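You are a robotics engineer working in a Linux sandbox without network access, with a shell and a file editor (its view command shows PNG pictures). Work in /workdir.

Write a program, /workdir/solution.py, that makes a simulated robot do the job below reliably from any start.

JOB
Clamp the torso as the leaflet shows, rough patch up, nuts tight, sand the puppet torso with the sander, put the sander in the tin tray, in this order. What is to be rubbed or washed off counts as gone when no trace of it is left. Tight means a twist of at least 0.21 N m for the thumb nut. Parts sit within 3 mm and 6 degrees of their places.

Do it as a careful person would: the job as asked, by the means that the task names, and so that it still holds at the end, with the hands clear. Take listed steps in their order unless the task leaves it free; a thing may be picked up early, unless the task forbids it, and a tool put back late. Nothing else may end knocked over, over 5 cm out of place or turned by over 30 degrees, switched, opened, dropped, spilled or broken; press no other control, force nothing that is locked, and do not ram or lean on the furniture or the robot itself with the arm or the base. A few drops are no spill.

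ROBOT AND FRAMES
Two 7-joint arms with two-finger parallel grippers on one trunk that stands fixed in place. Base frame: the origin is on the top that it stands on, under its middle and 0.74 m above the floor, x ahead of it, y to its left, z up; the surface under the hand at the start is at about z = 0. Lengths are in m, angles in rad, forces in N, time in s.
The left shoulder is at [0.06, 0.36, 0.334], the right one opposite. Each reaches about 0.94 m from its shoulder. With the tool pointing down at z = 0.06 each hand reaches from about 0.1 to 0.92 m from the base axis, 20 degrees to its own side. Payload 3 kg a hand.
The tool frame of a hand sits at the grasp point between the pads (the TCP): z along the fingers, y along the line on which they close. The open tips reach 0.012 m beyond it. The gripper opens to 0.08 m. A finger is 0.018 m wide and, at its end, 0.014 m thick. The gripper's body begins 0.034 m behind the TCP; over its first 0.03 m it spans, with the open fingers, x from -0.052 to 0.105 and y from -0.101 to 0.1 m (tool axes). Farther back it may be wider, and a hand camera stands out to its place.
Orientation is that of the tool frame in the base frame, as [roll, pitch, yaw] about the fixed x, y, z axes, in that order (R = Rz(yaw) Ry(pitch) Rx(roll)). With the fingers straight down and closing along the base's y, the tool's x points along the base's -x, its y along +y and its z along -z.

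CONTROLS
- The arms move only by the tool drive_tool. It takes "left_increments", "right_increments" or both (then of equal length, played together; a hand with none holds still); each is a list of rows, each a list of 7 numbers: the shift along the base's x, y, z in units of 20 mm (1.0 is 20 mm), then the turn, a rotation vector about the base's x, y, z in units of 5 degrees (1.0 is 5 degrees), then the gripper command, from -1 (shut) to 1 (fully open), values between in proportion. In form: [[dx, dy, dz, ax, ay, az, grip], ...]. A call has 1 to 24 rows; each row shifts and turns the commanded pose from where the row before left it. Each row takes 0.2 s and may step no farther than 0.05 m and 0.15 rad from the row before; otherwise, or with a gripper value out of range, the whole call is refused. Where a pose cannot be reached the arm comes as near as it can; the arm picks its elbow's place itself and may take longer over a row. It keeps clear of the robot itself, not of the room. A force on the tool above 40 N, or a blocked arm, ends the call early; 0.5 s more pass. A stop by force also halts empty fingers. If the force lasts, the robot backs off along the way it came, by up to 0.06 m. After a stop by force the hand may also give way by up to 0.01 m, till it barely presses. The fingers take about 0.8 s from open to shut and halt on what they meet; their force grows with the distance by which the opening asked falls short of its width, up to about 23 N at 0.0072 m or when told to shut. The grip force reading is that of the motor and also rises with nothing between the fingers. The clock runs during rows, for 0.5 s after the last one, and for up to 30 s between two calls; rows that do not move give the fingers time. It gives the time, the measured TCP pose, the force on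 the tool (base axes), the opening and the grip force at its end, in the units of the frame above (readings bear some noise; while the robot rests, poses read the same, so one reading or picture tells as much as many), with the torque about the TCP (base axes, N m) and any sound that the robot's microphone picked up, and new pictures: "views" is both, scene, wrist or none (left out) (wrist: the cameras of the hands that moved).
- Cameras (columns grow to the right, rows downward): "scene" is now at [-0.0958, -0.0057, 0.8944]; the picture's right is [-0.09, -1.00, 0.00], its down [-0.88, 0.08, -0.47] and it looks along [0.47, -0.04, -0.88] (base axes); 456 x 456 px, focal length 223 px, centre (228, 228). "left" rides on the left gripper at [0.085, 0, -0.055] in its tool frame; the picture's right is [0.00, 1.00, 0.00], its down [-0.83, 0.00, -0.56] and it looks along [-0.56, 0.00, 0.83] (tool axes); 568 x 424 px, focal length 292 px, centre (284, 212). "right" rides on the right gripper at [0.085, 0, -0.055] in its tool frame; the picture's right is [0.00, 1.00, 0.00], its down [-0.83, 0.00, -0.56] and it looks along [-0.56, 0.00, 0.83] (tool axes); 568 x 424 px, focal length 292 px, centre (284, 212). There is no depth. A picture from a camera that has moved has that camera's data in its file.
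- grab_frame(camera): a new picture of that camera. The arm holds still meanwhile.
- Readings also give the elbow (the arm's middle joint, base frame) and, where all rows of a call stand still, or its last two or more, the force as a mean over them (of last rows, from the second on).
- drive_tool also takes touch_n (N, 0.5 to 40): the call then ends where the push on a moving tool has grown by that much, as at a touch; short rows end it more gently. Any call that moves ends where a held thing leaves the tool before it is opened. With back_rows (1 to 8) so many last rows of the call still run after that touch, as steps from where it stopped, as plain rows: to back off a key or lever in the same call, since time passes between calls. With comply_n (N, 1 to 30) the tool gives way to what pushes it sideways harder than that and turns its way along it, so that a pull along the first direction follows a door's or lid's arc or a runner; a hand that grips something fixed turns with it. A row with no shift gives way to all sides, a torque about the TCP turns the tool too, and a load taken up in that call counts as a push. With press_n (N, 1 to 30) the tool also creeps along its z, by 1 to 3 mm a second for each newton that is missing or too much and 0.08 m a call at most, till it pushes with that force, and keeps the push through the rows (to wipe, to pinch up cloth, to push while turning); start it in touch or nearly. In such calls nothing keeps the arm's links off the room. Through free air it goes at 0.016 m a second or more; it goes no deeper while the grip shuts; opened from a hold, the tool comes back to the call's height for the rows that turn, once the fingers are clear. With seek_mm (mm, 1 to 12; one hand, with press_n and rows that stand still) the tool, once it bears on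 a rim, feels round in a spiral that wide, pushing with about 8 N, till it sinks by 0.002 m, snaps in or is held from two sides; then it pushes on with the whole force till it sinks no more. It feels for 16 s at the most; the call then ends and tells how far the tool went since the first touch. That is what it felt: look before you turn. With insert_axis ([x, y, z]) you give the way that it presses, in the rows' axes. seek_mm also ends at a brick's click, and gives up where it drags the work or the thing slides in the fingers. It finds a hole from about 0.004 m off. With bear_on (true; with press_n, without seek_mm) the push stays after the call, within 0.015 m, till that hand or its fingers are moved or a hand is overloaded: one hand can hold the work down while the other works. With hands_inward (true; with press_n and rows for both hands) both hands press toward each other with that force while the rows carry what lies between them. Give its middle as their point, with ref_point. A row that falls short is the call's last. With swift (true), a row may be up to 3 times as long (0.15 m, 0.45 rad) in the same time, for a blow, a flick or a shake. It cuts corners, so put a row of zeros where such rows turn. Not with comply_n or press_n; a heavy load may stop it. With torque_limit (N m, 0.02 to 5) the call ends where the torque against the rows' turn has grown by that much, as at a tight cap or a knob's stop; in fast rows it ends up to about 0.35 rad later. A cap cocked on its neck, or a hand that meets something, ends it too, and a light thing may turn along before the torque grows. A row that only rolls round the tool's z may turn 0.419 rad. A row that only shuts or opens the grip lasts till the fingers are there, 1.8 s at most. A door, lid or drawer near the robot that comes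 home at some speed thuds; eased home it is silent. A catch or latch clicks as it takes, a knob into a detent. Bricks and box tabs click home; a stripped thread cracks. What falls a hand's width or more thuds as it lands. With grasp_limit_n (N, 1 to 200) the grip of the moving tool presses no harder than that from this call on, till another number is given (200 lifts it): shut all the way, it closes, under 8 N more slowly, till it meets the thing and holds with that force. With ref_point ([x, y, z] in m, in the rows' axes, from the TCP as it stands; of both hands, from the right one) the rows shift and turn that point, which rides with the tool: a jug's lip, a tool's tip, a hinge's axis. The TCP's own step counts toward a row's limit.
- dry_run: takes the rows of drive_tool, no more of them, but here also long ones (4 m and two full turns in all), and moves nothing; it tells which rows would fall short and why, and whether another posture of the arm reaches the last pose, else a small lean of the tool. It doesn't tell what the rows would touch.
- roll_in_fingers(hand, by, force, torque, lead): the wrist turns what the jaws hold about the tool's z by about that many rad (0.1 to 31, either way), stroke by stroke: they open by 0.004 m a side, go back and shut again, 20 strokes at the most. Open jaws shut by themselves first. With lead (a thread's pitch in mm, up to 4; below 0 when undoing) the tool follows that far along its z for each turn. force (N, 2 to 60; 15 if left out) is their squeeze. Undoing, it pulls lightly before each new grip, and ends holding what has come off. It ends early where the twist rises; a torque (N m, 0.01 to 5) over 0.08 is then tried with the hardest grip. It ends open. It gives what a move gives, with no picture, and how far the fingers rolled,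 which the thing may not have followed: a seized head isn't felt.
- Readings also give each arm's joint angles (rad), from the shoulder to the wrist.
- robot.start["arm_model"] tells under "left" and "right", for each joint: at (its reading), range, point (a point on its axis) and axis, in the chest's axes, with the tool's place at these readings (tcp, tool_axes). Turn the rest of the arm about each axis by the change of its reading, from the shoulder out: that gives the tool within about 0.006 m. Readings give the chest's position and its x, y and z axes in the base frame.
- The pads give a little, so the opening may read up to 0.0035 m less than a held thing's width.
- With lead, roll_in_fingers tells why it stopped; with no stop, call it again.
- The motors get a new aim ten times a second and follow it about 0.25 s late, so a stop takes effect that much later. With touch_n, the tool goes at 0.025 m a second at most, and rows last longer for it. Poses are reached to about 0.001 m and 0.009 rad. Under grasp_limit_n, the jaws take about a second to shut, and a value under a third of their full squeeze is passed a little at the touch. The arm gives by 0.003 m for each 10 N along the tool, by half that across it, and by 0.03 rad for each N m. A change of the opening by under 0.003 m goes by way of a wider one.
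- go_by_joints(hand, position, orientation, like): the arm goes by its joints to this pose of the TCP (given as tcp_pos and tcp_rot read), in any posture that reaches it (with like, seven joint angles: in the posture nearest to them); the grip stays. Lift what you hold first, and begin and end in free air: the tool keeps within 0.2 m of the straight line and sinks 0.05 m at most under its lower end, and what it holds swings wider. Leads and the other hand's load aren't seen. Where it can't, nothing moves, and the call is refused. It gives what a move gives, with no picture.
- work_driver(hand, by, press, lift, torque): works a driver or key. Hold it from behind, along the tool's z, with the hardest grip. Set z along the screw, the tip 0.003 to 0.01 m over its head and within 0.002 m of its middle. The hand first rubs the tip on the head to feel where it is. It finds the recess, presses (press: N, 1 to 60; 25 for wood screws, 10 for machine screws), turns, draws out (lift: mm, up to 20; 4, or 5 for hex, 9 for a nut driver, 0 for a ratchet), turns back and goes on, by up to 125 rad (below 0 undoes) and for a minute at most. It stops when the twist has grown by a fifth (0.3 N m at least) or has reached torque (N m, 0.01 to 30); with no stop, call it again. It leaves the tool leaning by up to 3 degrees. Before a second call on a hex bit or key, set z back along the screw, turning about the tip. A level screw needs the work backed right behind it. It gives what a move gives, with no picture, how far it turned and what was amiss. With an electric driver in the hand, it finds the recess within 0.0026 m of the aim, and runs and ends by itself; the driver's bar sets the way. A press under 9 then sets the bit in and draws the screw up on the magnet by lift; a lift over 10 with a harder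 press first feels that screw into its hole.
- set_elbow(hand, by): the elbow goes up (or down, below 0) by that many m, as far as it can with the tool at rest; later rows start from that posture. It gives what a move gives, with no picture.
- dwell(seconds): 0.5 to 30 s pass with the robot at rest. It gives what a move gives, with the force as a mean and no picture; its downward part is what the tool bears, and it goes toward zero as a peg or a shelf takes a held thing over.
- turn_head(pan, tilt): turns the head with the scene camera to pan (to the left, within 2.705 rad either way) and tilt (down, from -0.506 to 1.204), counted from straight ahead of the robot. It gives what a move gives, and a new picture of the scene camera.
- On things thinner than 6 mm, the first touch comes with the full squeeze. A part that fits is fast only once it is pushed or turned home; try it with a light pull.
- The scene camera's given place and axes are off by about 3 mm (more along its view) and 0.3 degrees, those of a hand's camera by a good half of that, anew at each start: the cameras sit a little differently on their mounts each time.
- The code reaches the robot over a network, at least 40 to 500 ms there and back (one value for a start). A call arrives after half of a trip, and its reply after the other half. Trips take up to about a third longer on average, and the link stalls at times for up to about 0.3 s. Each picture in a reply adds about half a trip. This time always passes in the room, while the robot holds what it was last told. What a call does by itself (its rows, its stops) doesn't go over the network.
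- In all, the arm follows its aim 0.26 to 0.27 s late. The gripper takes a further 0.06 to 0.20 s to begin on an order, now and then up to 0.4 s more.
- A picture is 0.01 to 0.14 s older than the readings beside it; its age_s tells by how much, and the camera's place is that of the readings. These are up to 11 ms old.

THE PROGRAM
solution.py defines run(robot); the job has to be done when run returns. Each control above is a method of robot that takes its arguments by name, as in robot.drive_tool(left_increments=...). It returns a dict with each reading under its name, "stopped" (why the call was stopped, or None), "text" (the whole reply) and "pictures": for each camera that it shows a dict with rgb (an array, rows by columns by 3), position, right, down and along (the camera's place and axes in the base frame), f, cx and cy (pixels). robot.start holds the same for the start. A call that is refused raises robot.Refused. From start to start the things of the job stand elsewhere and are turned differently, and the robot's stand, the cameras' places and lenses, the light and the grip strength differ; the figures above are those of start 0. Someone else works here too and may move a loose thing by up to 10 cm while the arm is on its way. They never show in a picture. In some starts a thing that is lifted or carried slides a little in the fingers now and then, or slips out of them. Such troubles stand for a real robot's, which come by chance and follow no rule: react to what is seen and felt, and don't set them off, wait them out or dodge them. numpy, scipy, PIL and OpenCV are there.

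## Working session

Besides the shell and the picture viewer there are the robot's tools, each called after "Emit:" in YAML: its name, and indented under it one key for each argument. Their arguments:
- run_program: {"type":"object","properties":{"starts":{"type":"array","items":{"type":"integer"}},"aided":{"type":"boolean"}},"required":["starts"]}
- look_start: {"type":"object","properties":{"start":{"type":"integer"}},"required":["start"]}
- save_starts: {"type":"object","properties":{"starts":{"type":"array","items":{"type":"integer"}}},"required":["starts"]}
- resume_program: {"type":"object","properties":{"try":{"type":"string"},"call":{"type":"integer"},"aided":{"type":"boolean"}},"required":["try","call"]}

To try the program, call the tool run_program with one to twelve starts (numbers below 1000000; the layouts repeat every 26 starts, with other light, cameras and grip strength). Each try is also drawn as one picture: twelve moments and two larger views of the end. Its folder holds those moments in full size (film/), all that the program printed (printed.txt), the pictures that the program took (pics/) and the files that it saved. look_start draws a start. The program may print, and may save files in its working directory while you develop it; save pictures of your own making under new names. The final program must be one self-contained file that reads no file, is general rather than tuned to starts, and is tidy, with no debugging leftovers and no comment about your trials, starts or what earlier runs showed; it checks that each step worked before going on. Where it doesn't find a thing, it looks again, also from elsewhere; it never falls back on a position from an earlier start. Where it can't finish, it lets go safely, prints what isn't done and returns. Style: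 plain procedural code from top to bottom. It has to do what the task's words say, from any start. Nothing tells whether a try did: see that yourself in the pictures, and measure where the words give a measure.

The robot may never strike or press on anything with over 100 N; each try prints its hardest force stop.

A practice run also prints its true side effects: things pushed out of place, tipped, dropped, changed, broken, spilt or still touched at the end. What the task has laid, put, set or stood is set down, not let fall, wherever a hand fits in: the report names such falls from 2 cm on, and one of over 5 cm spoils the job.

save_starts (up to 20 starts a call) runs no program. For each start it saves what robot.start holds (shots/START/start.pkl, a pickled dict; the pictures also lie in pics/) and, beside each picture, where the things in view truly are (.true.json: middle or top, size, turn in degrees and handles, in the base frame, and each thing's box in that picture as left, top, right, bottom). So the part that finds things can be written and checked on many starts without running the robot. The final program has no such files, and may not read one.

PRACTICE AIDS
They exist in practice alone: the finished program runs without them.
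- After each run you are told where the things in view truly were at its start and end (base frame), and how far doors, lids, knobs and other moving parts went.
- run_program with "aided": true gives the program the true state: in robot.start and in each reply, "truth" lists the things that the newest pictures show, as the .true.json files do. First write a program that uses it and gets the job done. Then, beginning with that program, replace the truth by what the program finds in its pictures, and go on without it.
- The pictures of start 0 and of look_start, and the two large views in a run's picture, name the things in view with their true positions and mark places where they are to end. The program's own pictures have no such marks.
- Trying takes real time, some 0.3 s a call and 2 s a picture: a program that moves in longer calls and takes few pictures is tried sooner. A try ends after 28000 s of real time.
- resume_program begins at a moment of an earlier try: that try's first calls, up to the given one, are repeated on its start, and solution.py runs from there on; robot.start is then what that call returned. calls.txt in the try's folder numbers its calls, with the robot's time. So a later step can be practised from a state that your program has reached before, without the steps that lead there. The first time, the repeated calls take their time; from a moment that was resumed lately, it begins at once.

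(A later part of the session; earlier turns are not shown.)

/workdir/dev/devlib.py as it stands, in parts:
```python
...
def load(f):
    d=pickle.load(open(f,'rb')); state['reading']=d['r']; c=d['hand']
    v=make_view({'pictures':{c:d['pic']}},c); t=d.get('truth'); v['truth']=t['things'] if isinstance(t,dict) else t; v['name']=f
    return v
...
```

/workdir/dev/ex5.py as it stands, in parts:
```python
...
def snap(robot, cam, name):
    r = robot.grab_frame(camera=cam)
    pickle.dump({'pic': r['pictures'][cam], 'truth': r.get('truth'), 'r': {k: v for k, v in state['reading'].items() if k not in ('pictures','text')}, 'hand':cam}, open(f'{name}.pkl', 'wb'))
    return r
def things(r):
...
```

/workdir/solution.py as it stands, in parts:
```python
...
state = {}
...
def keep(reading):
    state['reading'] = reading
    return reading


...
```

```bash
cd /workdir && cat dev/p20_move.py dev/p30_fit.py
```

```text
# ---------------------------------------------------------------- moving

SAFE_HEIGHT = 0.125


def keep(reading):
    state['reading'] = reading
    return reading


def tool_pose(hand):
    T = pose(state['reading'][hand + '_tcp_pos'])
    T[:3, :3] = Rotation.from_euler('xyz', state['reading'][hand + '_tcp_rot']).as_matrix()
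    return T


def finger_gap(hand):
    return state['reading'][hand + '_finger_gap']


def grip_for(opening):
    return float(np.clip(opening / 0.04 - 1, -1, 1))


def drive(robot, hand, rows, **options):
    """Plays rows of (shift, turn) in m and rad with the hand's present grip."""
    rows = [[*(np.asarray(shift) / 0.02), *(np.degrees(turn) / 5), state['grip'][hand]] for shift, turn in rows]
    return keep(robot.drive_tool(**{hand + '_increments': np.array(rows).tolist()}, **options))


def slide(robot, hand, target, step=0.02, **options):
    """Moves the tool in a straight line. Returns why it stopped early, or None."""
    start = tool_pose(hand)
    shift, turn = target[:3, 3] - start[:3, 3], turn_of(target @ inverse(start))
    count = int(max(1, np.ceil(np.linalg.norm(shift) / step), np.ceil(np.linalg.norm(turn) / 0.12)))
    for first in range(0, count, 24):
        stopped = drive(robot, hand, [(shift / count, turn / count)] * min(24, count - first), **options)['stopped']
        if stopped:
            return stopped
    return None


def set_grip(robot, hand, opening, force=200):
    state['grip'][hand] = grip_for(opening)
    return drive(robot, hand, [(np.zeros(3), np.zeros(3))] * 2, grasp_limit_n=force)


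def go(robot, hand, target, q=None):
    """One move by the joints, which also is the most exact way to make a small correction."""
    like = joints(hand) if q is None else q
    try:
        reading = keep(robot.go_by_joints(hand=hand, position=target[:3, 3].tolist(), like=like.tolist(),
                                          orientation=Rotation.from_matrix(target[:3, :3]).as_euler('xyz').tolist()))
    except robot.Refused as refusal:
        print('DBG refused', refusal)
        return False
    if reading['stopped']:
        print('DBG go stopped', reading['stopped'])
    return not reading['stopped']


def way_is_free(hand, start, end):
    """Whether the straight way in joint space stays clear of everything and near the tool's straight line."""
    q = np.linspace(start, end, 5 + int(np.abs(end - start).max() / 0.1))
    tool = arm_frames(hand, q)[2]
    room, body = clearances(hand, q)
    corners = np.vstack([[[0, 0.055, 0.012], [0, -0.055, 0.012], [0.11, 0, -0.04], [0, 0.1, -0.03], [0, -0.1, -0.03]],
                         state['load'][hand]])
    points = np.einsum('nij,kj->nki', tool[:, :3, :3], corners) + tool[:, None, :3, 3]
    lowest = points[:, :, 2].min(1)
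    for point, normal in state['walls']:
        room = np.minimum(room, ((points - point) @ normal).min(1))
    tcp = tool[:, :3, 3]
    astray = np.linalg.norm(tcp[:, None] - np.linspace(tcp[0], tcp[-1], 20), axis=-1).min(1).max()
    return (room.min() >= min(0.02, room[0], room[-1]) - 0.003 and body.min() >= min(0.02, body[0], body[-1]) - 0.003
            and lowest.min() >= min(SAFE_HEIGHT, lowest[0], lowest[-1]) - 0.006
            and astray < 0.18 and tcp[:, 2].min() > min(tcp[0, 2], tcp[-1, 2]) - 0.04)


def plan_way(hand, end):
    """Postures to pass on the way to the posture end, or None."""
    start = joints(hand)
    if way_is_free(hand, start, end):
        return [end]
    low, high = np.array(state['arm_model'][hand]['range']).T
    random = np.random.default_rng(0)
    ends = arm_frames(hand, np.array([start, end]))[2]
    lifted = [solve_joints(hand, np.array([raised(T, h) for h in (0.06, 0.14, 0.25)]), np.tile(q, (3, 1)))[0]
              for T, q in zip(ends, (start, end))]
    between = start + (end - start) * random.uniform(-0.1, 1.1, (150, 7)) + random.normal(0, 0.25, (150, 7))
    between[:, [1, 3]] -= random.uniform(0, 0.4, (150, 2))
    nodes = np.clip(np.vstack(lifted + [between]), low + 0.1, high - 0.1)
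    fits = (posture_cost(hand, nodes) < 3) & (arm_frames(hand, nodes)[2][:, 2, 2] < 0.2)
    nodes = np.vstack([start, nodes[fits], end])
    lengths = np.linalg.norm((nodes[:, None] - nodes) * [2, 2, 1.5, 1.5, 0.7, 0.7, 0.4], axis=-1) + 0.5
    checked = set()
    for _ in range(400):
        before = shortest_path(lengths, indices=0, return_predecessors=True)[1]
        path = [len(nodes) - 1]
        while before[path[0]] >= 0:
            path.insert(0, before[path[0]])
        if path[0] != 0:
            return None
        for a, b in zip(path, path[1:]):
            if (a, b) not in checked and not way_is_free(hand, nodes[a], nodes[b]):
                lengths[a, b] = lengths[b, a] = np.inf
                break
            checked.add((a, b))
        else:
            return list(nodes[path[1:]])
    return None


def best_postures(hand, target, count=4):
    q, cost = postures(hand, target)
    q, cost = q[0], cost[0] + 0.15 * np.abs(q[0] - joints(hand)).sum(1)
    return [q[i] for i in np.argsort(cost)[:count] if np.isfinite(cost[i])]


def travel(robot, hand, target, q=None):
    """Takes the tool through free air to the target. Returns whether it got there."""
    for end in ([] if q is None else [q]) + best_postures(hand, target):
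        way = plan_way(hand, end)
        if way is None:
            continue
        if all(go(robot, hand, arm_frames(hand, via)[2][0], via) for via in way[:-1]) and go(robot, hand, target, end):
            return True
    return False


def park(robot, hand):
    """Folds the arm up high, turned as far outward as the walls allow."""
    q = np.tile([0, -0.3, 0, 1.35, 0, 2.09, 0], (15, 1))
    q[:, 0] = np.linspace(-0.6, 1.3, 15)
    spare = np.minimum(*clearances(hand, q))
    roomy = np.flatnonzero(spare > min(0.06, spare.max() - 0.01))
    for end in q[roomy[:3]]:
        if np.abs(end - joints(hand)).max() < 0.2 or travel(robot, hand, arm_frames(hand, end)[2][0], end):
            return
    raise Trouble(f'the {hand} arm found no way to its resting place')


CAMERA_IN_TOOL = np.array([[0, -0.828, -0.561, 0.085], [1, 0, 0, 0], [0, -0.561, 0.828, -0.055], [0, 0, 0, 1]])


def viewing_pose(point, distance, yaw, lean):
    """The tool pose at which its camera has the point ahead, a little clear of the fingers."""
    T = tool_down((0, 0, 0), yaw, lean)
    return pose(point - apply(T @ CAMERA_IN_TOOL, distance * unit(np.array([0, -0.12, 1])))) @ T


# ---------------------------------------------------------------- shapes, and fitting them to the edges in pictures

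def solid(*lofts):
    """A triangle mesh of lofts. A loft is a stack of rings with equally many points each, closed at both ends."""
    vertices, faces = [], []
    for rings in lofts:
        rings = np.asarray(rings, float)
        count, size = rings.shape[:2]
        index = sum(map(len, vertices)) + np.arange(count * size).reshape(count, size)
        caps = np.repeat(index[-1, -1] + np.array([[1], [2]]), size, 1)
        a = np.vstack([caps[:1], index, caps[1:]])
        b = np.roll(a, -1, 1)
        triangles = np.vstack([np.stack([a[1:-1], b[1:-1], b[2:]], -1).reshape(-1, 3)[:-size],
                               np.stack([a[:-2], b[1:-1], a[1:-1]], -1).reshape(-1, 3)[:size],
                               np.stack([a[1:-1], b[2:], a[2:]], -1).reshape(-1, 3)[:-size],
                               np.stack([a[-2], b[-2], a[-1]], -1)])
        vertices.append(np.vstack([rings.reshape(-1, 3), rings[[0, -1]].mean(1)]))
        corners = np.vstack(vertices)[triangles]
        faces.append(triangles if np.linalg.det(corners - corners.mean((0, 1))).sum() > 0 else triangles[:, ::-1])
    vertices, faces = np.vstack(vertices) / 1000, np.vstack(faces)
    corners = vertices[faces]
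    normals = unit(np.cross(corners[:, 1] - corners[:, 0], corners[:, 2] - corners[:, 0]))
    sides = np.sort(np.stack([faces, np.roll(faces, -1, 1)], -1).reshape(-1, 2), axis=1)
    order = np.lexsort(sides.T)
    edges, beside = sides[order[::2]], (order // 3).reshape(-1, 2)
    sharp = (normals[beside[:, 0]] * normals[beside[:, 1]]).sum(1) < 0.55
    return dict(vertices=vertices, faces=faces, normals=normals, edges=edges, beside=beside, sharp=sharp)


def ring(z, radius, x=0.0, y=0.0, count=16):
    angle = np.arange(count) * 2 * np.pi / count
    return np.stack([x + radius * np.cos(angle), y + radius * np.sin(angle), np.full(count, z)], 1)


def rounded(z, length, width, corner):
    angle = (np.arange(4)[:, None] + np.linspace(0, 1, 4)).ravel() * np.pi / 2
    signs = np.repeat([[1, 1], [-1, 1], [-1, -1], [1, -1]], 4, 0)
    outline = signs * [length / 2 - corner, width / 2 - corner] + corner * np.stack([np.cos(angle), np.sin(angle)], 1)
    return np.c_[outline, np.full(16, z)]


def beam(x, width, stations):
    """A block along y; at each station (y, bottom, top) its cross-section is a rectangle."""
    return [[(x - width / 2, y, bottom), (x + width / 2, y, bottom), (x + width / 2, y, top), (x - width / 2, y, top)]
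            for y, bottom, top in stations]


def notch(half_length, half_width, rim, depth, power=2.0):
    """Stations (y, level) along a face with a rounded notch in its middle."""
    across = np.sin(np.linspace(-1.35, 1.35, 13)) / np.sin(1.35)
    sink = (1 - np.abs(0.97 * across) ** power) ** (1 / power)
    level = rim + depth * (sink - sink[0]) / (1 - sink[0])
    return [(-half_length, rim), *zip(half_width * across, level), (half_length, rim)]


def oval(x, half_width, half_height, power=2.0, z=0.0):
    angle = (np.arange(28) + 0.5) * 2 * np.pi / 28
    c, s = np.cos(angle), np.sin(angle)
    radius = (np.abs(c) ** power + np.abs(s) ** power) ** (-1 / power)
    return np.stack([np.full(28, x), half_width * radius * c, z + half_height * radius * s], 1)


def make_view(reading, camera):
    """A picture with what is needed to relate it to the room."""
    picture = reading['pictures'][camera]
    given = pose(picture['position'])
    given[:3, :3] = Rotation.from_matrix(np.stack([picture['right'], picture['down'], picture['along']], 1)).as_matrix()
    view = dict(camera=camera, rgb=picture['rgb'], given=given, f=picture['f'], centre=np.array([picture['cx'], picture['cy']]) - 0.5,
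                tones=cv2.GaussianBlur(np.log(picture['rgb'].astype(np.float32) + 25), (0, 0), 0.6))
    if camera in HANDS:
        view.update(tool=tool_pose(camera), gap=finger_gap(camera))
    return view


def camera_pose(view):
    return view['given'] @ state['camera_error'][view['camera']]


def project(view, points, camera=None):
    local = apply(inverse(camera_pose(view) if camera is None else camera), points)
    return view['centre'] + view['f'] * local[..., :2] / np.maximum(local[..., 2:], 1e-3)


def point_at_height(view, pixels, z):
    camera = camera_pose(view)
    offsets = (np.asarray(pixels) - view['centre']) / view['f']
    rays = np.concatenate([offsets, np.ones(offsets.shape[:-1] + (1,))], -1) @ camera[:3, :3].T
    return camera[:3, 3] + rays * (z - camera[2, 3]) / np.minimum(rays[..., 2:], -1e-3)


def sample(image, pixels):
    grid = np.asarray(pixels, np.float32)
    values = cv2.remap(image, grid.reshape(len(grid), -1, 2), None, cv2.INTER_LINEAR, borderMode=cv2.BORDER_REPLICATE)
    return values.reshape(grid.shape[:-1] + image.shape[2:])


def hidden_by(shape, eye, points):
    """Which points the shape hides from the eye (all in the shape's frame)."""
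    corners = shape['vertices'][shape['faces']] - eye
    corners = corners[(corners[:, 0] * shape['normals']).sum(1) < -1e-5]
    corners = corners[np.abs(np.linalg.det(corners)) > 1e-14]
    weights = ((points - eye) @ np.linalg.inv(corners).transpose(1, 0, 2).reshape(3, -1)).reshape(len(points), -1, 3)
    return ((weights.min(2) > 0) & (weights.sum(2) > 1.008)).any(1)


def in_sight(view, points, others=()):
    """Which points lie in the picture, hidden neither by the hand nor by the others, given as (shape, pose)."""
    pixels, eye = project(view, points), camera_pose(view)[:3, 3]
    seen = ((pixels > 3) & (pixels < np.array(view['rgb'].shape[1::-1]) - 4)).all(1)
    if 'tool' in view:
        halves = [(FINGER, view['tool'] @ pose(turn=(0, 0, side)) @ pose((0, view['gap'] / 2, 0))) for side in (0, np.pi)]
        others = [*others, *halves, (PALM, view['tool'])]
    for shape, T in others:
        if seen.any():
            seen[seen] = ~hidden_by(shape, apply(inverse(T), eye), apply(inverse(T), points[seen]))
    return seen


def outline(shape, T, view, others=(), spacing=4.0):
    """Points on the edges that the view should show: edge numbers and places along them."""
    eye = apply(inverse(T), camera_pose(view)[:3, 3])
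    facing = ((eye - shape['vertices'][shape['faces'][:, 0]]) * shape['normals']).sum(1)[shape['beside']] > 0
    chosen = np.flatnonzero((facing[:, 0] != facing[:, 1]) | (shape['sharp'] & facing[:, 0]))
    ends = project(view, apply(T, shape['vertices']))[shape['edges'][chosen]]
    run = np.r_[0, np.cumsum(np.minimum(np.linalg.norm(ends[:, 1] - ends[:, 0], axis=1), 600))]
    marks = np.arange(spacing / 2, run[-1], max(spacing, run[-1] / 600))
    which = np.searchsorted(run, marks) - 1
    edge, along = chosen[which], (marks - run[which]) / (run[which + 1] - run[which])
    points = edge_points(shape, edge, along)
    seen = in_sight(view, apply(T, points), others)
    if seen.any():
        seen[seen] = ~hidden_by(shape, eye, points[seen])
    return edge[seen], along[seen]


def edge_points(shape, edge, along):
    ends = shape['vertices'][shape['edges'][edge]]
    return ends[:, 0] + along[:, None] * (ends[:, 1] - ends[:, 0])


def match_edges(shape, T, view, edge, along, reach):
    """Looks across each outline point for the picture's edge: its pixel, the normal and how clear it is."""
    pixels = project(view, apply(T, edge_points(shape, edge, along)))
    tangent = unit(project(view, apply(T, edge_points(shape, edge, along + 0.01))) - pixels)
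    normal = tangent[:, ::-1] * [1, -1]
    steps = np.arange(-reach - 1, reach + 1.01, 0.5)
    grid = pixels[:, None, None] + steps[:, None, None] * normal[:, None, None] + np.array([[-1.2], [0], [1.2]]) * tangent[:, None, None]
    profile = sample(view['tones'], grid).mean(2)
    slope = profile[:, 2:] - profile[:, :-2]
    grey = slope.mean(2, keepdims=True)
    strength = np.sqrt(grey[..., 0] ** 2 + 4 * ((slope - grey) ** 2).sum(2))
    middle = strength[:, 1:-1]
    peaks = (middle >= strength[:, :-2]) & (middle > strength[:, 2:])
    best = (peaks * np.sqrt(middle) * np.exp(-0.5 * (steps[2:-2] / reach) ** 2)).argmax(1)
    rows = np.arange(len(best))
    left, top, right = (strength[rows, best + k] for k in range(3))
    offset = steps[2:-2][best] + 0.25 * (left - right) / np.minimum(left - 2 * top + right, -1e-6)
    clarity = np.clip((top - 0.015) / 0.05, 0, 1) * peaks[rows, best]
    return pixels + np.clip(offset, -reach - 1, reach + 1)[:, None] * normal, normal, clarity


def fit(shape, T, views, freedom, reaches=(8, 5, 3, 2, 1.5), others=(), camera_freedom=None):
    """Moves the shape till its edges lie on those in the views. Returns its pose and the share of edges found.

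    freedom is the spread allowed for the three shifts and three turns in the shape's own axes. With camera_freedom
    the error in the camera's given pose is fitted as well.
    """
    camera = views[0]['camera']
    spread = np.r_[freedom, np.zeros(6) if camera_freedom is None else camera_freedom]
    start, error = T, state['camera_error'][camera]
    x, share = np.zeros(12), 0.0

    def misses(x, matches):
        placed, shift = start @ pose(*(x * spread)[:6].reshape(2, 3)), pose(*(x * spread)[6:].reshape(2, 3))
        return np.concatenate([((project(view, apply(placed, points), view['given'] @ error @ shift if view['camera'] == camera else None)
                                 - pixels) * normal).sum(1) for view, points, pixels, normal, _ in matches])

    for reach in reaches:
        matches = []
        for view in views:
            edge, along = outline(shape, T, view, others)
            if len(edge):
                matches.append((view, edge_points(shape, edge, along), *match_edges(shape, T, view, edge, along, reach)))
        if sum(len(match[1]) for match in matches) < 12:
            return T, 0.0
        clarity = np.concatenate([match[4] for match in matches])
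        miss = misses(x, matches)
        J = np.stack([(misses(x + 1e-3 * step, matches) - miss) / 1e-3 if free else 0 * miss
                      for step, free in zip(np.eye(12), spread)], 1)
        step = np.zeros(12)
        for _ in range(6):
            weight = clarity / (1 + ((miss + J @ step) / (0.35 * reach)) ** 2) ** 2
            step = np.linalg.solve(J.T @ (J * weight[:, None]) + np.eye(12), -J.T @ (weight * miss) - x)
        x = x + step
        share = np.mean((np.abs(miss + J @ step) < 1.0) * np.minimum(1, 2 * clarity))
        T = start @ pose(*(x * spread)[:6].reshape(2, 3))
        state['camera_error'][camera] = error @ pose(*(x * spread)[6:].reshape(2, 3))
    return T, share


FINGER = solid([[(-11.5, y0, z), (11.5, y0, z), (11.5, y1, z), (-11.5, y1, z)]
                for z, y0, y1 in [(-45, 0, 30), (-13, 0, 21), (13, 0, 16)]])
PALM = solid(beam(0, 50, [(-100, -80, -34), (100, -80, -34)]))
```

```bash
cd /workdir && cat dev/devlib.py dev/models_dev.py dev/exlib.py dev/ex7.py dev/t7.py mk.sh dev/mont.py
```

```text
import pickle, glob, time, json, os
from PIL import Image
np.set_printoptions(precision=4,suppress=True,linewidth=170)
state['camera_error']={c:np.eye(4) for c in ('left','right','scene')}
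def load(f):
    d=pickle.load(open(f,'rb')); state['reading']=d['r']; c=d['hand']
    v=make_view({'pictures':{c:d['pic']}},c); t=d.get('truth'); v['truth']=t['things'] if isinstance(t,dict) else t; v['name']=f
    return v
def true_pose(v,name,near=None,z=0):
    L=[t for t in v['truth'] if t['name']==name]
    if near is not None: L.sort(key=lambda t:np.linalg.norm(np.array(t['centre'][:2])-near[:2]))
    t=L[0]; return flat_pose(t['centre'][0],t['centre'][1],z,np.radians(t['yaw']))
def overlay(v,items,size=300,zoom=None,others=()):
    pts=[]
    for shape,T in items:
        e,a=outline(shape,T,v,others,spacing=2.5); pts.append(project(v,apply(T,edge_points(shape,e,a))))
    P=np.vstack(pts)
    if len(P)==0: return np.zeros((size,size,3),'u1')
    c=(P.min(0)+P.max(0))/2; z=zoom or size/(np.ptp(P,axis=0).max()+24)
    M=np.array([[-z,0,size/2+z*c[0]],[0,-z,size/2+z*c[1]]])
    im=cv2.warpAffine(v['rgb'],M,(size,size),flags=cv2.INTER_CUBIC)
    for p in P@M[:,:2].T+M[:,2]: cv2.circle(im,tuple(int(round(x*8)) for x in p),6,(0,255,255),-1,cv2.LINE_AA,3)
    return im
def sheet(ims,cols,out='v/a.png'):
    ims=list(ims)
    while len(ims)%cols: ims.append(0*ims[0])
    Image.fromarray(np.vstack([np.hstack(ims[i:i+cols]) for i in range(0,len(ims),cols)])).save(out)
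def measure(build,dims,T,views,free=(1,1,0,0,0,1),cam=False,reaches=(6,4,3,2,1.5,1.5,1.2),fixed=()):
    keys=[k for k in dims if k not in fixed]; dims=dict(dims); c=views[0]['camera']
    for reach in reaches:
        shape=build(**dims); M=[]
        for v in views:
            e,a=outline(shape,T,v,spacing=2.5)
            if len(e): M.append((v,e,a,*match_edges(shape,T,v,e,a,reach)))
        def res(x):
            s=build(**{**dims,**{k:dims[k]+d for k,d in zip(keys,x[12:])}}) if np.any(x[12:]) else shape
            P=T@pose(x[:3]/1000*free[:3],x[3:6]/100*free[3:]); E=pose(x[6:9]/1000*cam,x[9:12]/300*cam)
            return np.concatenate([((project(v,apply(P,edge_points(s,e,a)),camera_pose(v)@E)-px)*n).sum(1) for v,e,a,px,n,_ in M])
        n=12+len(keys); r=res(np.zeros(n)); J=np.stack([(res(1e-3*s)-r)/1e-3 for s in np.eye(n)],1); cl=np.concatenate([m[5] for m in M]); x=np.zeros(n)
        for _ in range(6):
            w=cl/(1+((r+J@x)/(0.35*reach))**2)**2; x=np.linalg.solve(J.T@(J*w[:,None])+0.3*np.eye(n),-J.T@(w*r))
        T=T@pose(x[:3]/1000*free[:3],x[3:6]/100*free[3:]); state['camera_error'][c]=state['camera_error'][c]@pose(x[6:9]/1000*cam,x[9:12]/300*cam)
        for k,d in zip(keys,x[12:]): dims[k]+=d
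    r=r+J@x
    print({k:round(float(v),2) for k,v in dims.items()},'pose',T[:3,3],np.degrees(turn_of(T)),'med',np.median(np.abs(r)).round(2),'share',np.mean(np.abs(r)<1).round(2))
    return dims,T
def jig(L,W,H,sx,sy,sr,sh,top,cx,cy,cr,ch,nx,nt,nw,nh,nr,nd,nb):
    return solid(beam(0,L,[(-W/2,0,H),(W/2,0,H)]),*[[ring(H,sr,sx,s*sy),ring(top-ch,sr,sx,s*sy),ring(top,cr,sx,s*sy)] for s in(1,-1)],
       *[[ring(H,nb,a*cx,b*cy,10),ring(H+sh,nb,a*cx,b*cy,10)] for a in(1,-1) for b in(1,-1)],
       beam(nx,nt,[(y,H,z) for y,z in notch(nw,nr,nh,-nd)]))
def cradle(W,L,H,nw,nd,p,hy,hr):
    return solid(beam(0,W,[(y,0,z) for y,z in notch(L,nw,H,-nd,p)]),*[[ring(H,hr,0,s*hy),ring(H+0.05,hr,0,s*hy)] for s in(1,-1)])
def bar(W,L,H,nw,nd,p,hy,hr):
    return solid(beam(0,W,[(y,z,H) for y,z in notch(L,nw,0,nd,p)]),*[[ring(H,hr,0,s*hy),ring(H+0.05,hr,0,s*hy)] for s in(1,-1)])
def star(z,r,l):
    a=np.arange(36)*np.pi/18; q=r+l*np.cos(6*a); return np.stack([q*np.cos(a),q*np.sin(a),np.full(36,z)],1)
def nut(r,l,z0,z1,H,rt,hr):
    return solid([star(0,8,0),star(z0-1.5,8,0),star(z0-1.4,r-1.5,l),star(z0,r,l),star(z1,r,l),star(z1+1.5,r-1.5,l),star(H,rt,0)],[ring(H,hr),ring(H+0.05,hr)])
import pickle, time
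np.set_printoptions(precision=4,suppress=True,linewidth=170)
def snap(robot, cam, name):
    r = keep(robot.grab_frame(camera=cam))
    pickle.dump({'pic': r['pictures'][cam], 'truth': r.get('truth'), 'r': {k: v for k, v in r.items() if k not in ('pictures','text','truth')}, 'hand':cam}, open(f'{name}.pkl', 'wb'))
    return r
def things(r):
    t=r['truth']
    return t['things'] if isinstance(t,dict) else t
def setup0(robot):
    state.update(arm_model=robot.start['arm_model'],reading=robot.start,walls=[],leaflet=None,grip={'left':1,'right':1},load={h:np.zeros((0,3)) for h in HANDS},camera_error={c:np.eye(4) for c in ('left','right','scene')})
    F=flat_pose(0.623,-0.128,0,np.radians(-98))@pose((0,-0.0965,0))
    state['leaflet']=F
    state['walls']=[(apply(F,(0,0.195,0)),-F[:3,1]),(apply(F,(0.52,0,0)),-F[:3,0])]
def run(robot):
    setup0(robot)
    A=tool_down((0.38,0.12,0.25),0)
    print(travel(robot,'left',A))
    t=viewing_pose(np.array([0.36,0.12,0.30]),0.33,np.pi/2,-0.95)
    print(travel(robot,'right',t))
    for k,y in enumerate([0,np.pi/2,-np.pi/2]):
        print(travel(robot,'left',tool_down((0.38,0.12,0.25),y)))
        snap(robot,'right',f'hand{k}')
ims=[]
for k in range(3):
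    v=load(f'runs/012_start0/hand{k}.pkl'); T=tool_pose('left')
    a,b=np.meshgrid(np.arange(-0.14,0.14,0.0005),np.arange(-0.24,0.04,0.0005))
    P=np.stack([a,0*a,b],-1) if k==0 else np.stack([0*a,a,b],-1)
    im=sample(v['rgb'],project(v,apply(T,P))).copy()
    for i in range(0,560,40):
        im[i,::4]=(255,255,0); im[::4,i]=(255,255,0); cv2.putText(im,str(int(round(-240+i/2))),(0,i),0,0.4,(255,0,0)); cv2.putText(im,str(int(round(-140+i/2))),(i,550),0,0.4,(255,0,0))
    ims.append(im); print(apply(inverse(T),v['given'][:3,3]))
sheet(ims,3)
#!/bin/bash
# mk.sh test.py : parts + devlib + test, run offline
cd /workdir; cat dev/p[0-8]*.py dev/devlib.py "$1" > /tmp/t_$$.py; shift; python3 /tmp/t_$$.py "$@"; rm /tmp/t_$$.py
import sys, pickle, numpy as np, cv2
from PIL import Image
out, cols, scale = sys.argv[1], int(sys.argv[2]), float(sys.argv[3])
ims=[]
for f in sys.argv[4:]:
    if f.endswith('.pkl'):
        d=pickle.load(open(f,'rb')); im=(d['pic'] if 'pic' in d else d)['rgb']
    else: im=np.array(Image.open(f).convert('RGB'))
    if im.shape[0]==424: im=im[::-1,::-1]
    im=cv2.resize(np.ascontiguousarray(im),None,fx=scale,fy=scale,interpolation=cv2.INTER_CUBIC if scale>1 else cv2.INTER_AREA)
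    cv2.putText(im,f.split('/')[-1][:-4],(4,14),0,0.45,(255,0,0),1)
    ims.append(im)
H=max(i.shape[0] for i in ims);W=max(i.shape[1] for i in ims)
ims=[np.pad(i,((0,H-i.shape[0]),(0,W-i.shape[1]),(0,0))) for i in ims]
while len(ims)%cols: ims.append(np.zeros_like(ims[0]))
Image.fromarray(np.vstack([np.hstack(ims[i:i+cols]) for i in range(0,len(ims),cols)])).save(out)
```

```bash
cd /workdir && python3 - <<'E'
s=open('dev/exlib.py').read()
s=s.replace("""    r = keep(robot.grab_frame(camera=cam))
""","""    r = robot.grab_frame(camera=cam)
    r = {**state['reading'], **r}
""")
open('dev/exlib.py','w').write(s)
E
cat dev/p[0-3]*.py dev/exlib.py dev/ex7.py > solution.py; ls start0/pics
```

```text
000_left.json
000_left.png
000_right.json
000_right.png
000_scene.json
000_scene.png
```

Emit:
run_program:
  starts: [0]
  aided: true

```text
start 0: the program ran to its end; ended at 14 s after 8 calls; force stops 0; side effects: none; picture: runs/013_start0/film.png
truly, at the start (base frame, m): waist cradle middle [0.262, 0.109, 0.017], turned -71.0 degrees; puppet torso middle [0.419, 0.271, 0.031], turned -96.0 degrees; clamp bar middle [0.151, -0.12, 0.013], turned 132.0 degrees; thumb nut middle [0.195, 0.037, 0.009], turned -43.0 degrees; thumb nut middle [0.197, -0.289, 0.009], turned 11.0 degrees; sander middle [0.24, -0.214, 0.016], turned 145.0 degrees; jig tray top [0.386, -0.406, 0.004], turned -67.0 degrees; leaflet middle [0.623, -0.128, 0.133], turned -98.0 degrees; tin tray middle [0.386, -0.406, 0.009], turned -67.0 degrees; torso rest middle [0.419, 0.272, 0.014], turned -96.0 degrees
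truly, at the end (base frame, m): waist cradle middle [0.262, 0.109, 0.017], turned -71.0 degrees; puppet torso middle [0.419, 0.271, 0.031], turned -96.0 degrees; clamp bar middle [0.151, -0.12, 0.013], turned 132.0 degrees; thumb nut middle [0.195, 0.037, 0.009], turned -43.0 degrees; thumb nut middle [0.197, -0.289, 0.009], turned 11.0 degrees; sander middle [0.24, -0.214, 0.016], turned 145.0 degrees; jig tray top [0.386, -0.406, 0.004], turned -67.0 degrees; torso rest middle [0.419, 0.272, 0.014], turned -96.0 degrees; leaflet middle [0.623, -0.128, 0.133], turned -98.0 degrees
True
True
True
True
True
```

View /workdir/start0/pics/000_scene.png

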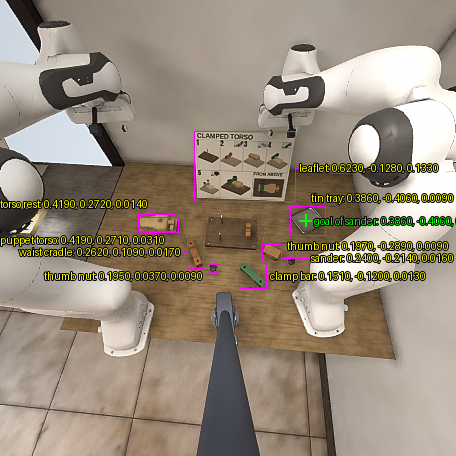

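```bash
cd /workdir && sed -i 's/012_start0/013_start0/' dev/t7.py && ./mk.sh dev/t7.py && echo ok
```

```text
[ 0.0185 -0.327  -0.0979]
[ 0.3268  0.0204 -0.0989]
[-0.3267 -0.0189 -0.0983]
ok
```

View /workdir/v/a.png

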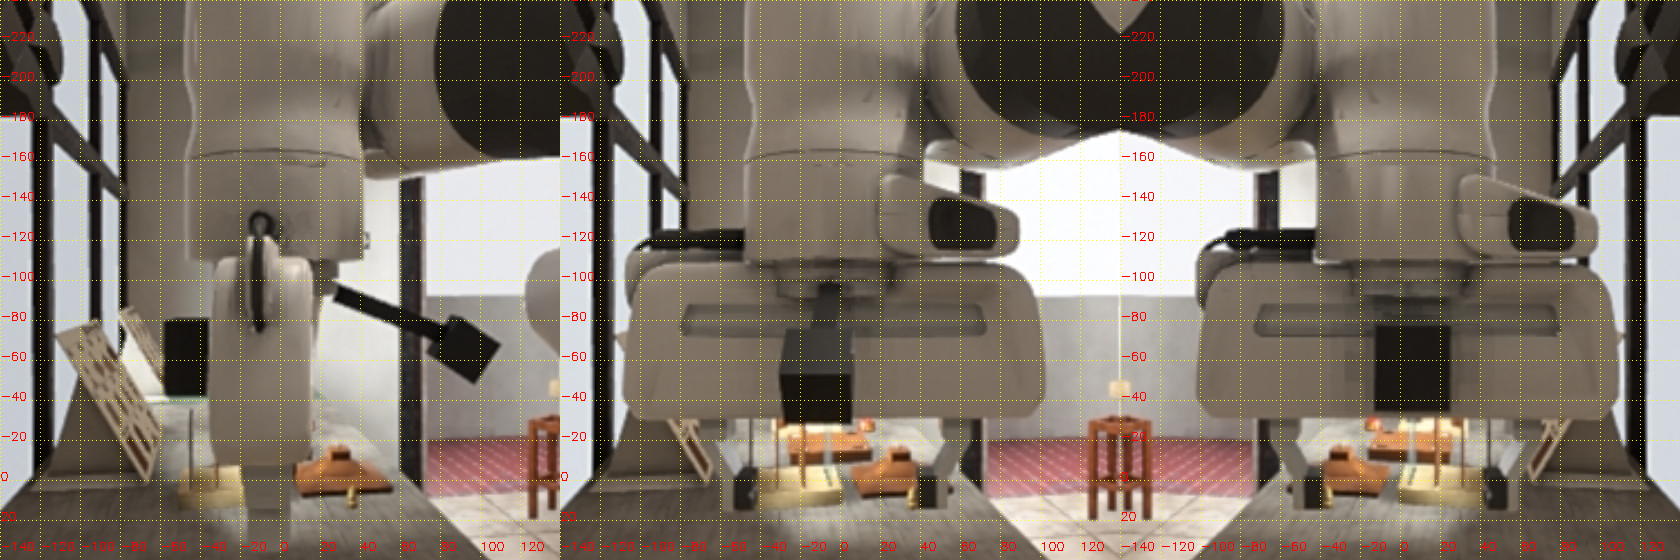

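```bash
cd /workdir
cat dev/ex4.py; python3 - <<'E'
import pickle,glob,numpy as np
for s in range(26):
    d=glob.glob(f'runs/00[789]_start{s}')[-1]
    T=pickle.load(open(d+'/T.pk','rb'))
    if s==0: print(type(T), T if not isinstance(T,dict) else list(T.items())[:2])
    break
E
```

```text
import pickle, time
def snap(robot, cam, name):
    r = robot.grab_frame(camera=cam)
    pickle.dump({'pic': r['pictures'][cam], 'truth': r.get('truth'), 'r': {k: v for k, v in state['reading'].items() if k not in ('pictures','text')}, 'hand':cam}, open(f'{name}.pkl', 'wb'))
    return r
def things(r):
    t=r['truth']
    return t['things'] if isinstance(t,dict) else t
def run(robot):
    state.update(arm_model=robot.start['arm_model'],reading=robot.start,walls=[],leaflet=None,grip={'left':1,'right':1},load={h:np.zeros((0,3)) for h in HANDS})
    L=[t for t in things(robot.start) if t['name']=='leaflet'][0]
    F=flat_pose(L['centre'][0],L['centre'][1],0,np.radians(L['yaw']))@pose((0,-0.0965,0))
    state['leaflet']=F
    state['walls']=[(apply(F,(0,0.195,0)),-F[:3,1]),(apply(F,(0.52,0,0)),-F[:3,0])]
    for h in HANDS: park(robot,h)
    r=snap(robot,'scene','scene')
    T=things(r)
    jig=apply(F,(0,-0.18,0.03))
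    def merge(r):
        for t in things(r):
            if 'centre' in t and not any(u['name']==t['name'] and u['centre']==t['centre'] for u in T if 'centre' in u): T.append(t)
    merge(robot.start)
    def look(hand,p,d,yaw,lean,name):
        ys=yaw+np.array([0,0.4,-0.4,0.8,-0.8,1.2,-1.2,1.6,-1.6,2,-2,2.6,-2.6,3.14])
        ts=[viewing_pose(np.array(p),d,y,lean) for y in ys]
        q,c=postures(hand,ts); c=c.min(1)+0.5*np.abs(ys-yaw)
        if not np.isfinite(c.min()): print('cannot',name); return
        t=time.time()
        ok=travel(robot,hand,ts[c.argmin()])
        if not ok: print(name,hand,ok,round(c.min(),2))
        merge(snap(robot,hand,name))
    fy=yaw_of(F)+np.pi/2
    look('left',np.array([0.3,-0.2,0]),0.5,-0.6,0.4,'over_left')
    park(robot,'left')
    plan={'left':[],'right':[]}
    for k,t in enumerate(T):
        if t['name'] in ('leaflet','jig tray','torso rest'): continue
        cs={h:postures(h,[tool_down(np.array(t['centre'])+[0,0,0.01],y) for y in np.arange(8)*np.pi/4])[1].min(1).clip(0,10).mean() for h in HANDS}
        plan[min(cs,key=cs.get)].append((k,t))
    fy=yaw_of(F)+np.pi/2
    for h in HANDS:
        look(h,jig,0.3,fy,0.3,'jigA_'+h)
        look(h,jig,0.24,fy+(0.9 if h=='right' else -0.9),0.2,'jigB_'+h)
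        for k,t in plan[h]:
            n=t['name'].split()[-1]+str(k)
            if 'torso' in n:
                look(h,t['centre'],0.24,np.radians(t['yaw']),0.35,n+'a')
                look(h,t['centre'],0.22,np.radians(t['yaw']+90),0.0,n+'b')
            else:
                look(h,t['centre'],0.22,fy,0.3,n)
        if h=='left': park(robot,h)
    pickle.dump(T,open('T.pk','wb'))
<class 'list'> [{'name': 'waist cradle', 'centre': [0.262, 0.109, 0.017], 'size': [0.026, 0.116, 0.034], 'yaw': -71.0, 'tilt': 0, 'foot_top_z': [0.0, 0.034]}, {'name': 'puppet torso', 'centre': [0.419, 0.271, 0.031], 'size': [0.156, 0.078, 0.047], 'yaw': -96.0, 'tilt': 1, 'foot_top_z': [0.006, 0.056]}, {'name': 'clamp bar', 'centre': [0.151, -0.12, 0.013], 'size': [0.026, 0.116, 0.026], 'yaw': 132.0, 'tilt': 0, 'foot_top_z': [0.0, 0.026]}, {'name': 'thumb nut', 'centre': [0.195, 0.037, 0.009], 'size': [0.032, 0.032, 0.017], 'yaw': -43.0, 'tilt': 0, 'foot_top_z': [0.0, 0.017]}, {'name': 'thumb nut', 'centre': [0.197, -0.289, 0.009], 'size': [0.032, 0.032, 0.017], 'yaw': 11.0, 'tilt': 0, 'foot_top_z': [0.0, 0.017]}, {'name': 'sander', 'centre': [0.24, -0.214, 0.016], 'size': [0.042, 0.07, 0.032], 'yaw': 145.0, 'tilt': 0, 'foot_top_z': [0.0, 0.032]}, {'name': 'jig tray', 'top': [0.386, -0.406, 0.004], 'size': [0.119, 0.104], 'yaw': -67.0}, {'name': 'leaflet', 'centre': [0.623, -0.128, 0.133], 'size': [0.42, 0.193, 0.265], 'yaw': -98.0, 'tilt': 0, 'foot_top_z': [0.0, 0.265]}, {'name': 'tin tray', 'centre': [0.386, -0.406, 0.009], 'size': [0.125, 0.11, 0.018], 'yaw': -67.0, 'tilt': 0, 'foot_top_z': [0.0, 0.018]}, {'name': 'torso rest', 'centre': [0.419, 0.272, 0.014], 'size': [0.166, 0.064, 0.027], 'yaw': -96.0, 'tilt': 0, 'foot_top_z': [0.0, 0.027]}]
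```

```bash
cd /workdir && python3 - <<'E'
import pickle,glob,numpy as np
from PIL import Image, ImageDraw
W=Image.new('RGB',(7*260,4*300),'white'); D=ImageDraw.Draw(W)
col={'waist cradle':'orange','puppet torso':'brown','clamp bar':'green','thumb nut':'black','sander':'red','tin tray':'grey','leaflet':'blue','torso rest':'pink'}
TT={}
for s in range(26):
    d=sorted(glob.glob(f'runs/00[789]_start{s}/T.pk'))[-1]
    T=pickle.load(open(d,'rb')); TT[s]=T
    ox,oy=(s%7)*260+130,(s//7)*300+230
    P=lambda x,y:(ox-y*190,oy-x*190)
    D.text((ox-120,oy-220),str(s),fill='black')
    for c,r in(((0.06,0.36),0.085),((0.06,-0.36),0.085),((0.02,0),0.05)):
        a=P(c[0]+r,c[1]+r);b=P(c[0]-r,c[1]-r);D.ellipse([a,b],outline='black')
    for t in T:
        if t['name'] not in col: continue
        y=np.radians(t['yaw']);R=np.array([[np.cos(y),-np.sin(y)],[np.sin(y),np.cos(y)]])
        q=np.array([[1,1],[1,-1],[-1,-1],[-1,1]])*np.array(t['size'][:2])/2@R.T+t['centre'][:2]
        D.polygon([P(*p) for p in q],outline=col[t['name']])
        if t['name']=='leaflet':
            for a,b in (((-0.7,0.0985),(0.52,0.0985)),((0.52,0.0985),(0.52,-0.6))):
                D.line([P(*(R@a+t['centre'][:2])),P(*(R@b+t['centre'][:2]))],fill='cyan')
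pickle.dump(TT,open('dev/TT.pk','wb'))
W.save('v/a.png')
E
python3 dev/mont.py v/b.png 4 1 $(for s in 1 2 3 4 5 7 8 9; do ls runs/00[789]_start$s/scene.pkl | tail -1; done)
```

```text
Traceback (most recent call last):
  File "<stdin>", line 7, in <module>
IndexError: list index out of range
```

```bash
cd /workdir && ls runs; ls runs/00[789]_start*/T.pk | wc -l; ls runs/008_start0 runs/008_start4
```

```text
002_start1
004_start0
005_start0
006_start0
007_start1
007_start3
008_start0
008_start10
008_start11
008_start12
008_start13
008_start2
008_start4
008_start5
008_start6
008_start7
008_start8
008_start9
009_start14
009_start15
009_start16
009_start17
009_start18
009_start19
009_start20
009_start21
009_start22
009_start23
009_start24
009_start25
010_start0
011_start0
012_start0
013_start0
24
runs/008_start0:
T.pk
bar2.pkl
calls.txt
cradle0.pkl
film
film.png
jigA_left.pkl
jigA_right.pkl
jigB_left.pkl
jigB_right.pkl
nut3.pkl
nut4.pkl
over_left.pkl
pics
printed.txt
sander5.pkl
scene.pkl
solution.py
torso1a.pkl
torso1b.pkl
tray8.pkl

runs/008_start4:
T.pk
bar2.pkl
calls.txt
cradle0.pkl
film
film.png
jigA_left.pkl
jigA_right.pkl
jigB_left.pkl
jigB_right.pkl
nut3.pkl
nut6.pkl
over_left.pkl
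pics
printed.txt
sander4.pkl
scene.pkl
solution.py
torso1a.pkl
torso1b.pkl
tray8.pkl
```

```bash
cd /workdir && python3 - <<'E'
import pickle,glob,numpy as np
from PIL import Image, ImageDraw
W=Image.new('RGB',(7*260,4*260),'white'); D=ImageDraw.Draw(W)
col={'waist cradle':'orange','puppet torso':'brown','clamp bar':'green','thumb nut':'black','sander':'red','tin tray':'grey','leaflet':'blue','torso rest':'magenta'}
TT={}
for s in range(26):
    d=sorted(glob.glob(f'runs/00[789]_start{s}/scene.pkl'))[-1][:-9]
    T=[]
    for f in glob.glob(d+'*.pkl'):
        t=pickle.load(open(f,'rb'))['truth']; t=t['things'] if isinstance(t,dict) else t
        for u in t:
            if 'centre' in u and not any(u['name']==w['name'] and np.abs(np.subtract(u['centre'],w['centre'])).max()<0.02 for w in T): T.append(u)
    TT[s]=T
    ox,oy=(s%7)*260+130,(s//7)*260+200
    P=lambda x,y:(ox-y*190,oy-x*190)
    D.text((ox-120,oy-190),str(s),fill='black')
    for c,r in(((0.06,0.36),0.085),((0.06,-0.36),0.085),((0.02,0),0.05)):
        a=P(c[0]+r,c[1]+r);b=P(c[0]-r,c[1]-r);D.ellipse([a,b],outline='black')
    for t in T:
        if t['name'] not in col: continue
        y=np.radians(t['yaw']);R=np.array([[np.cos(y),-np.sin(y)],[np.sin(y),np.cos(y)]])
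        q=np.array([[1,1],[1,-1],[-1,-1],[-1,1]])*np.array(t['size'][:2])/2@R.T+t['centre'][:2]
        D.polygon([P(*p) for p in q],outline=col[t['name']])
        if t['name']=='leaflet':
            for a,b in (((-0.6,0.0985),(0.52,0.0985)),((0.52,0.0985),(0.52,-0.6))):
                D.line([P(*(R@a+t['centre'][:2])),P(*(R@b+t['centre'][:2]))],fill='cyan')
    if len(T)!=9: print(s,len(T))
pickle.dump(TT,open('dev/TT.pk','wb'))
W.save('v/a.png')
E
python3 dev/mont.py v/b.png 4 1 $(for s in 1 2 3 4 5 7 8 9; do ls runs/00[789]_start$s/scene.pkl | tail -1; done)
```

```text
15 10
```

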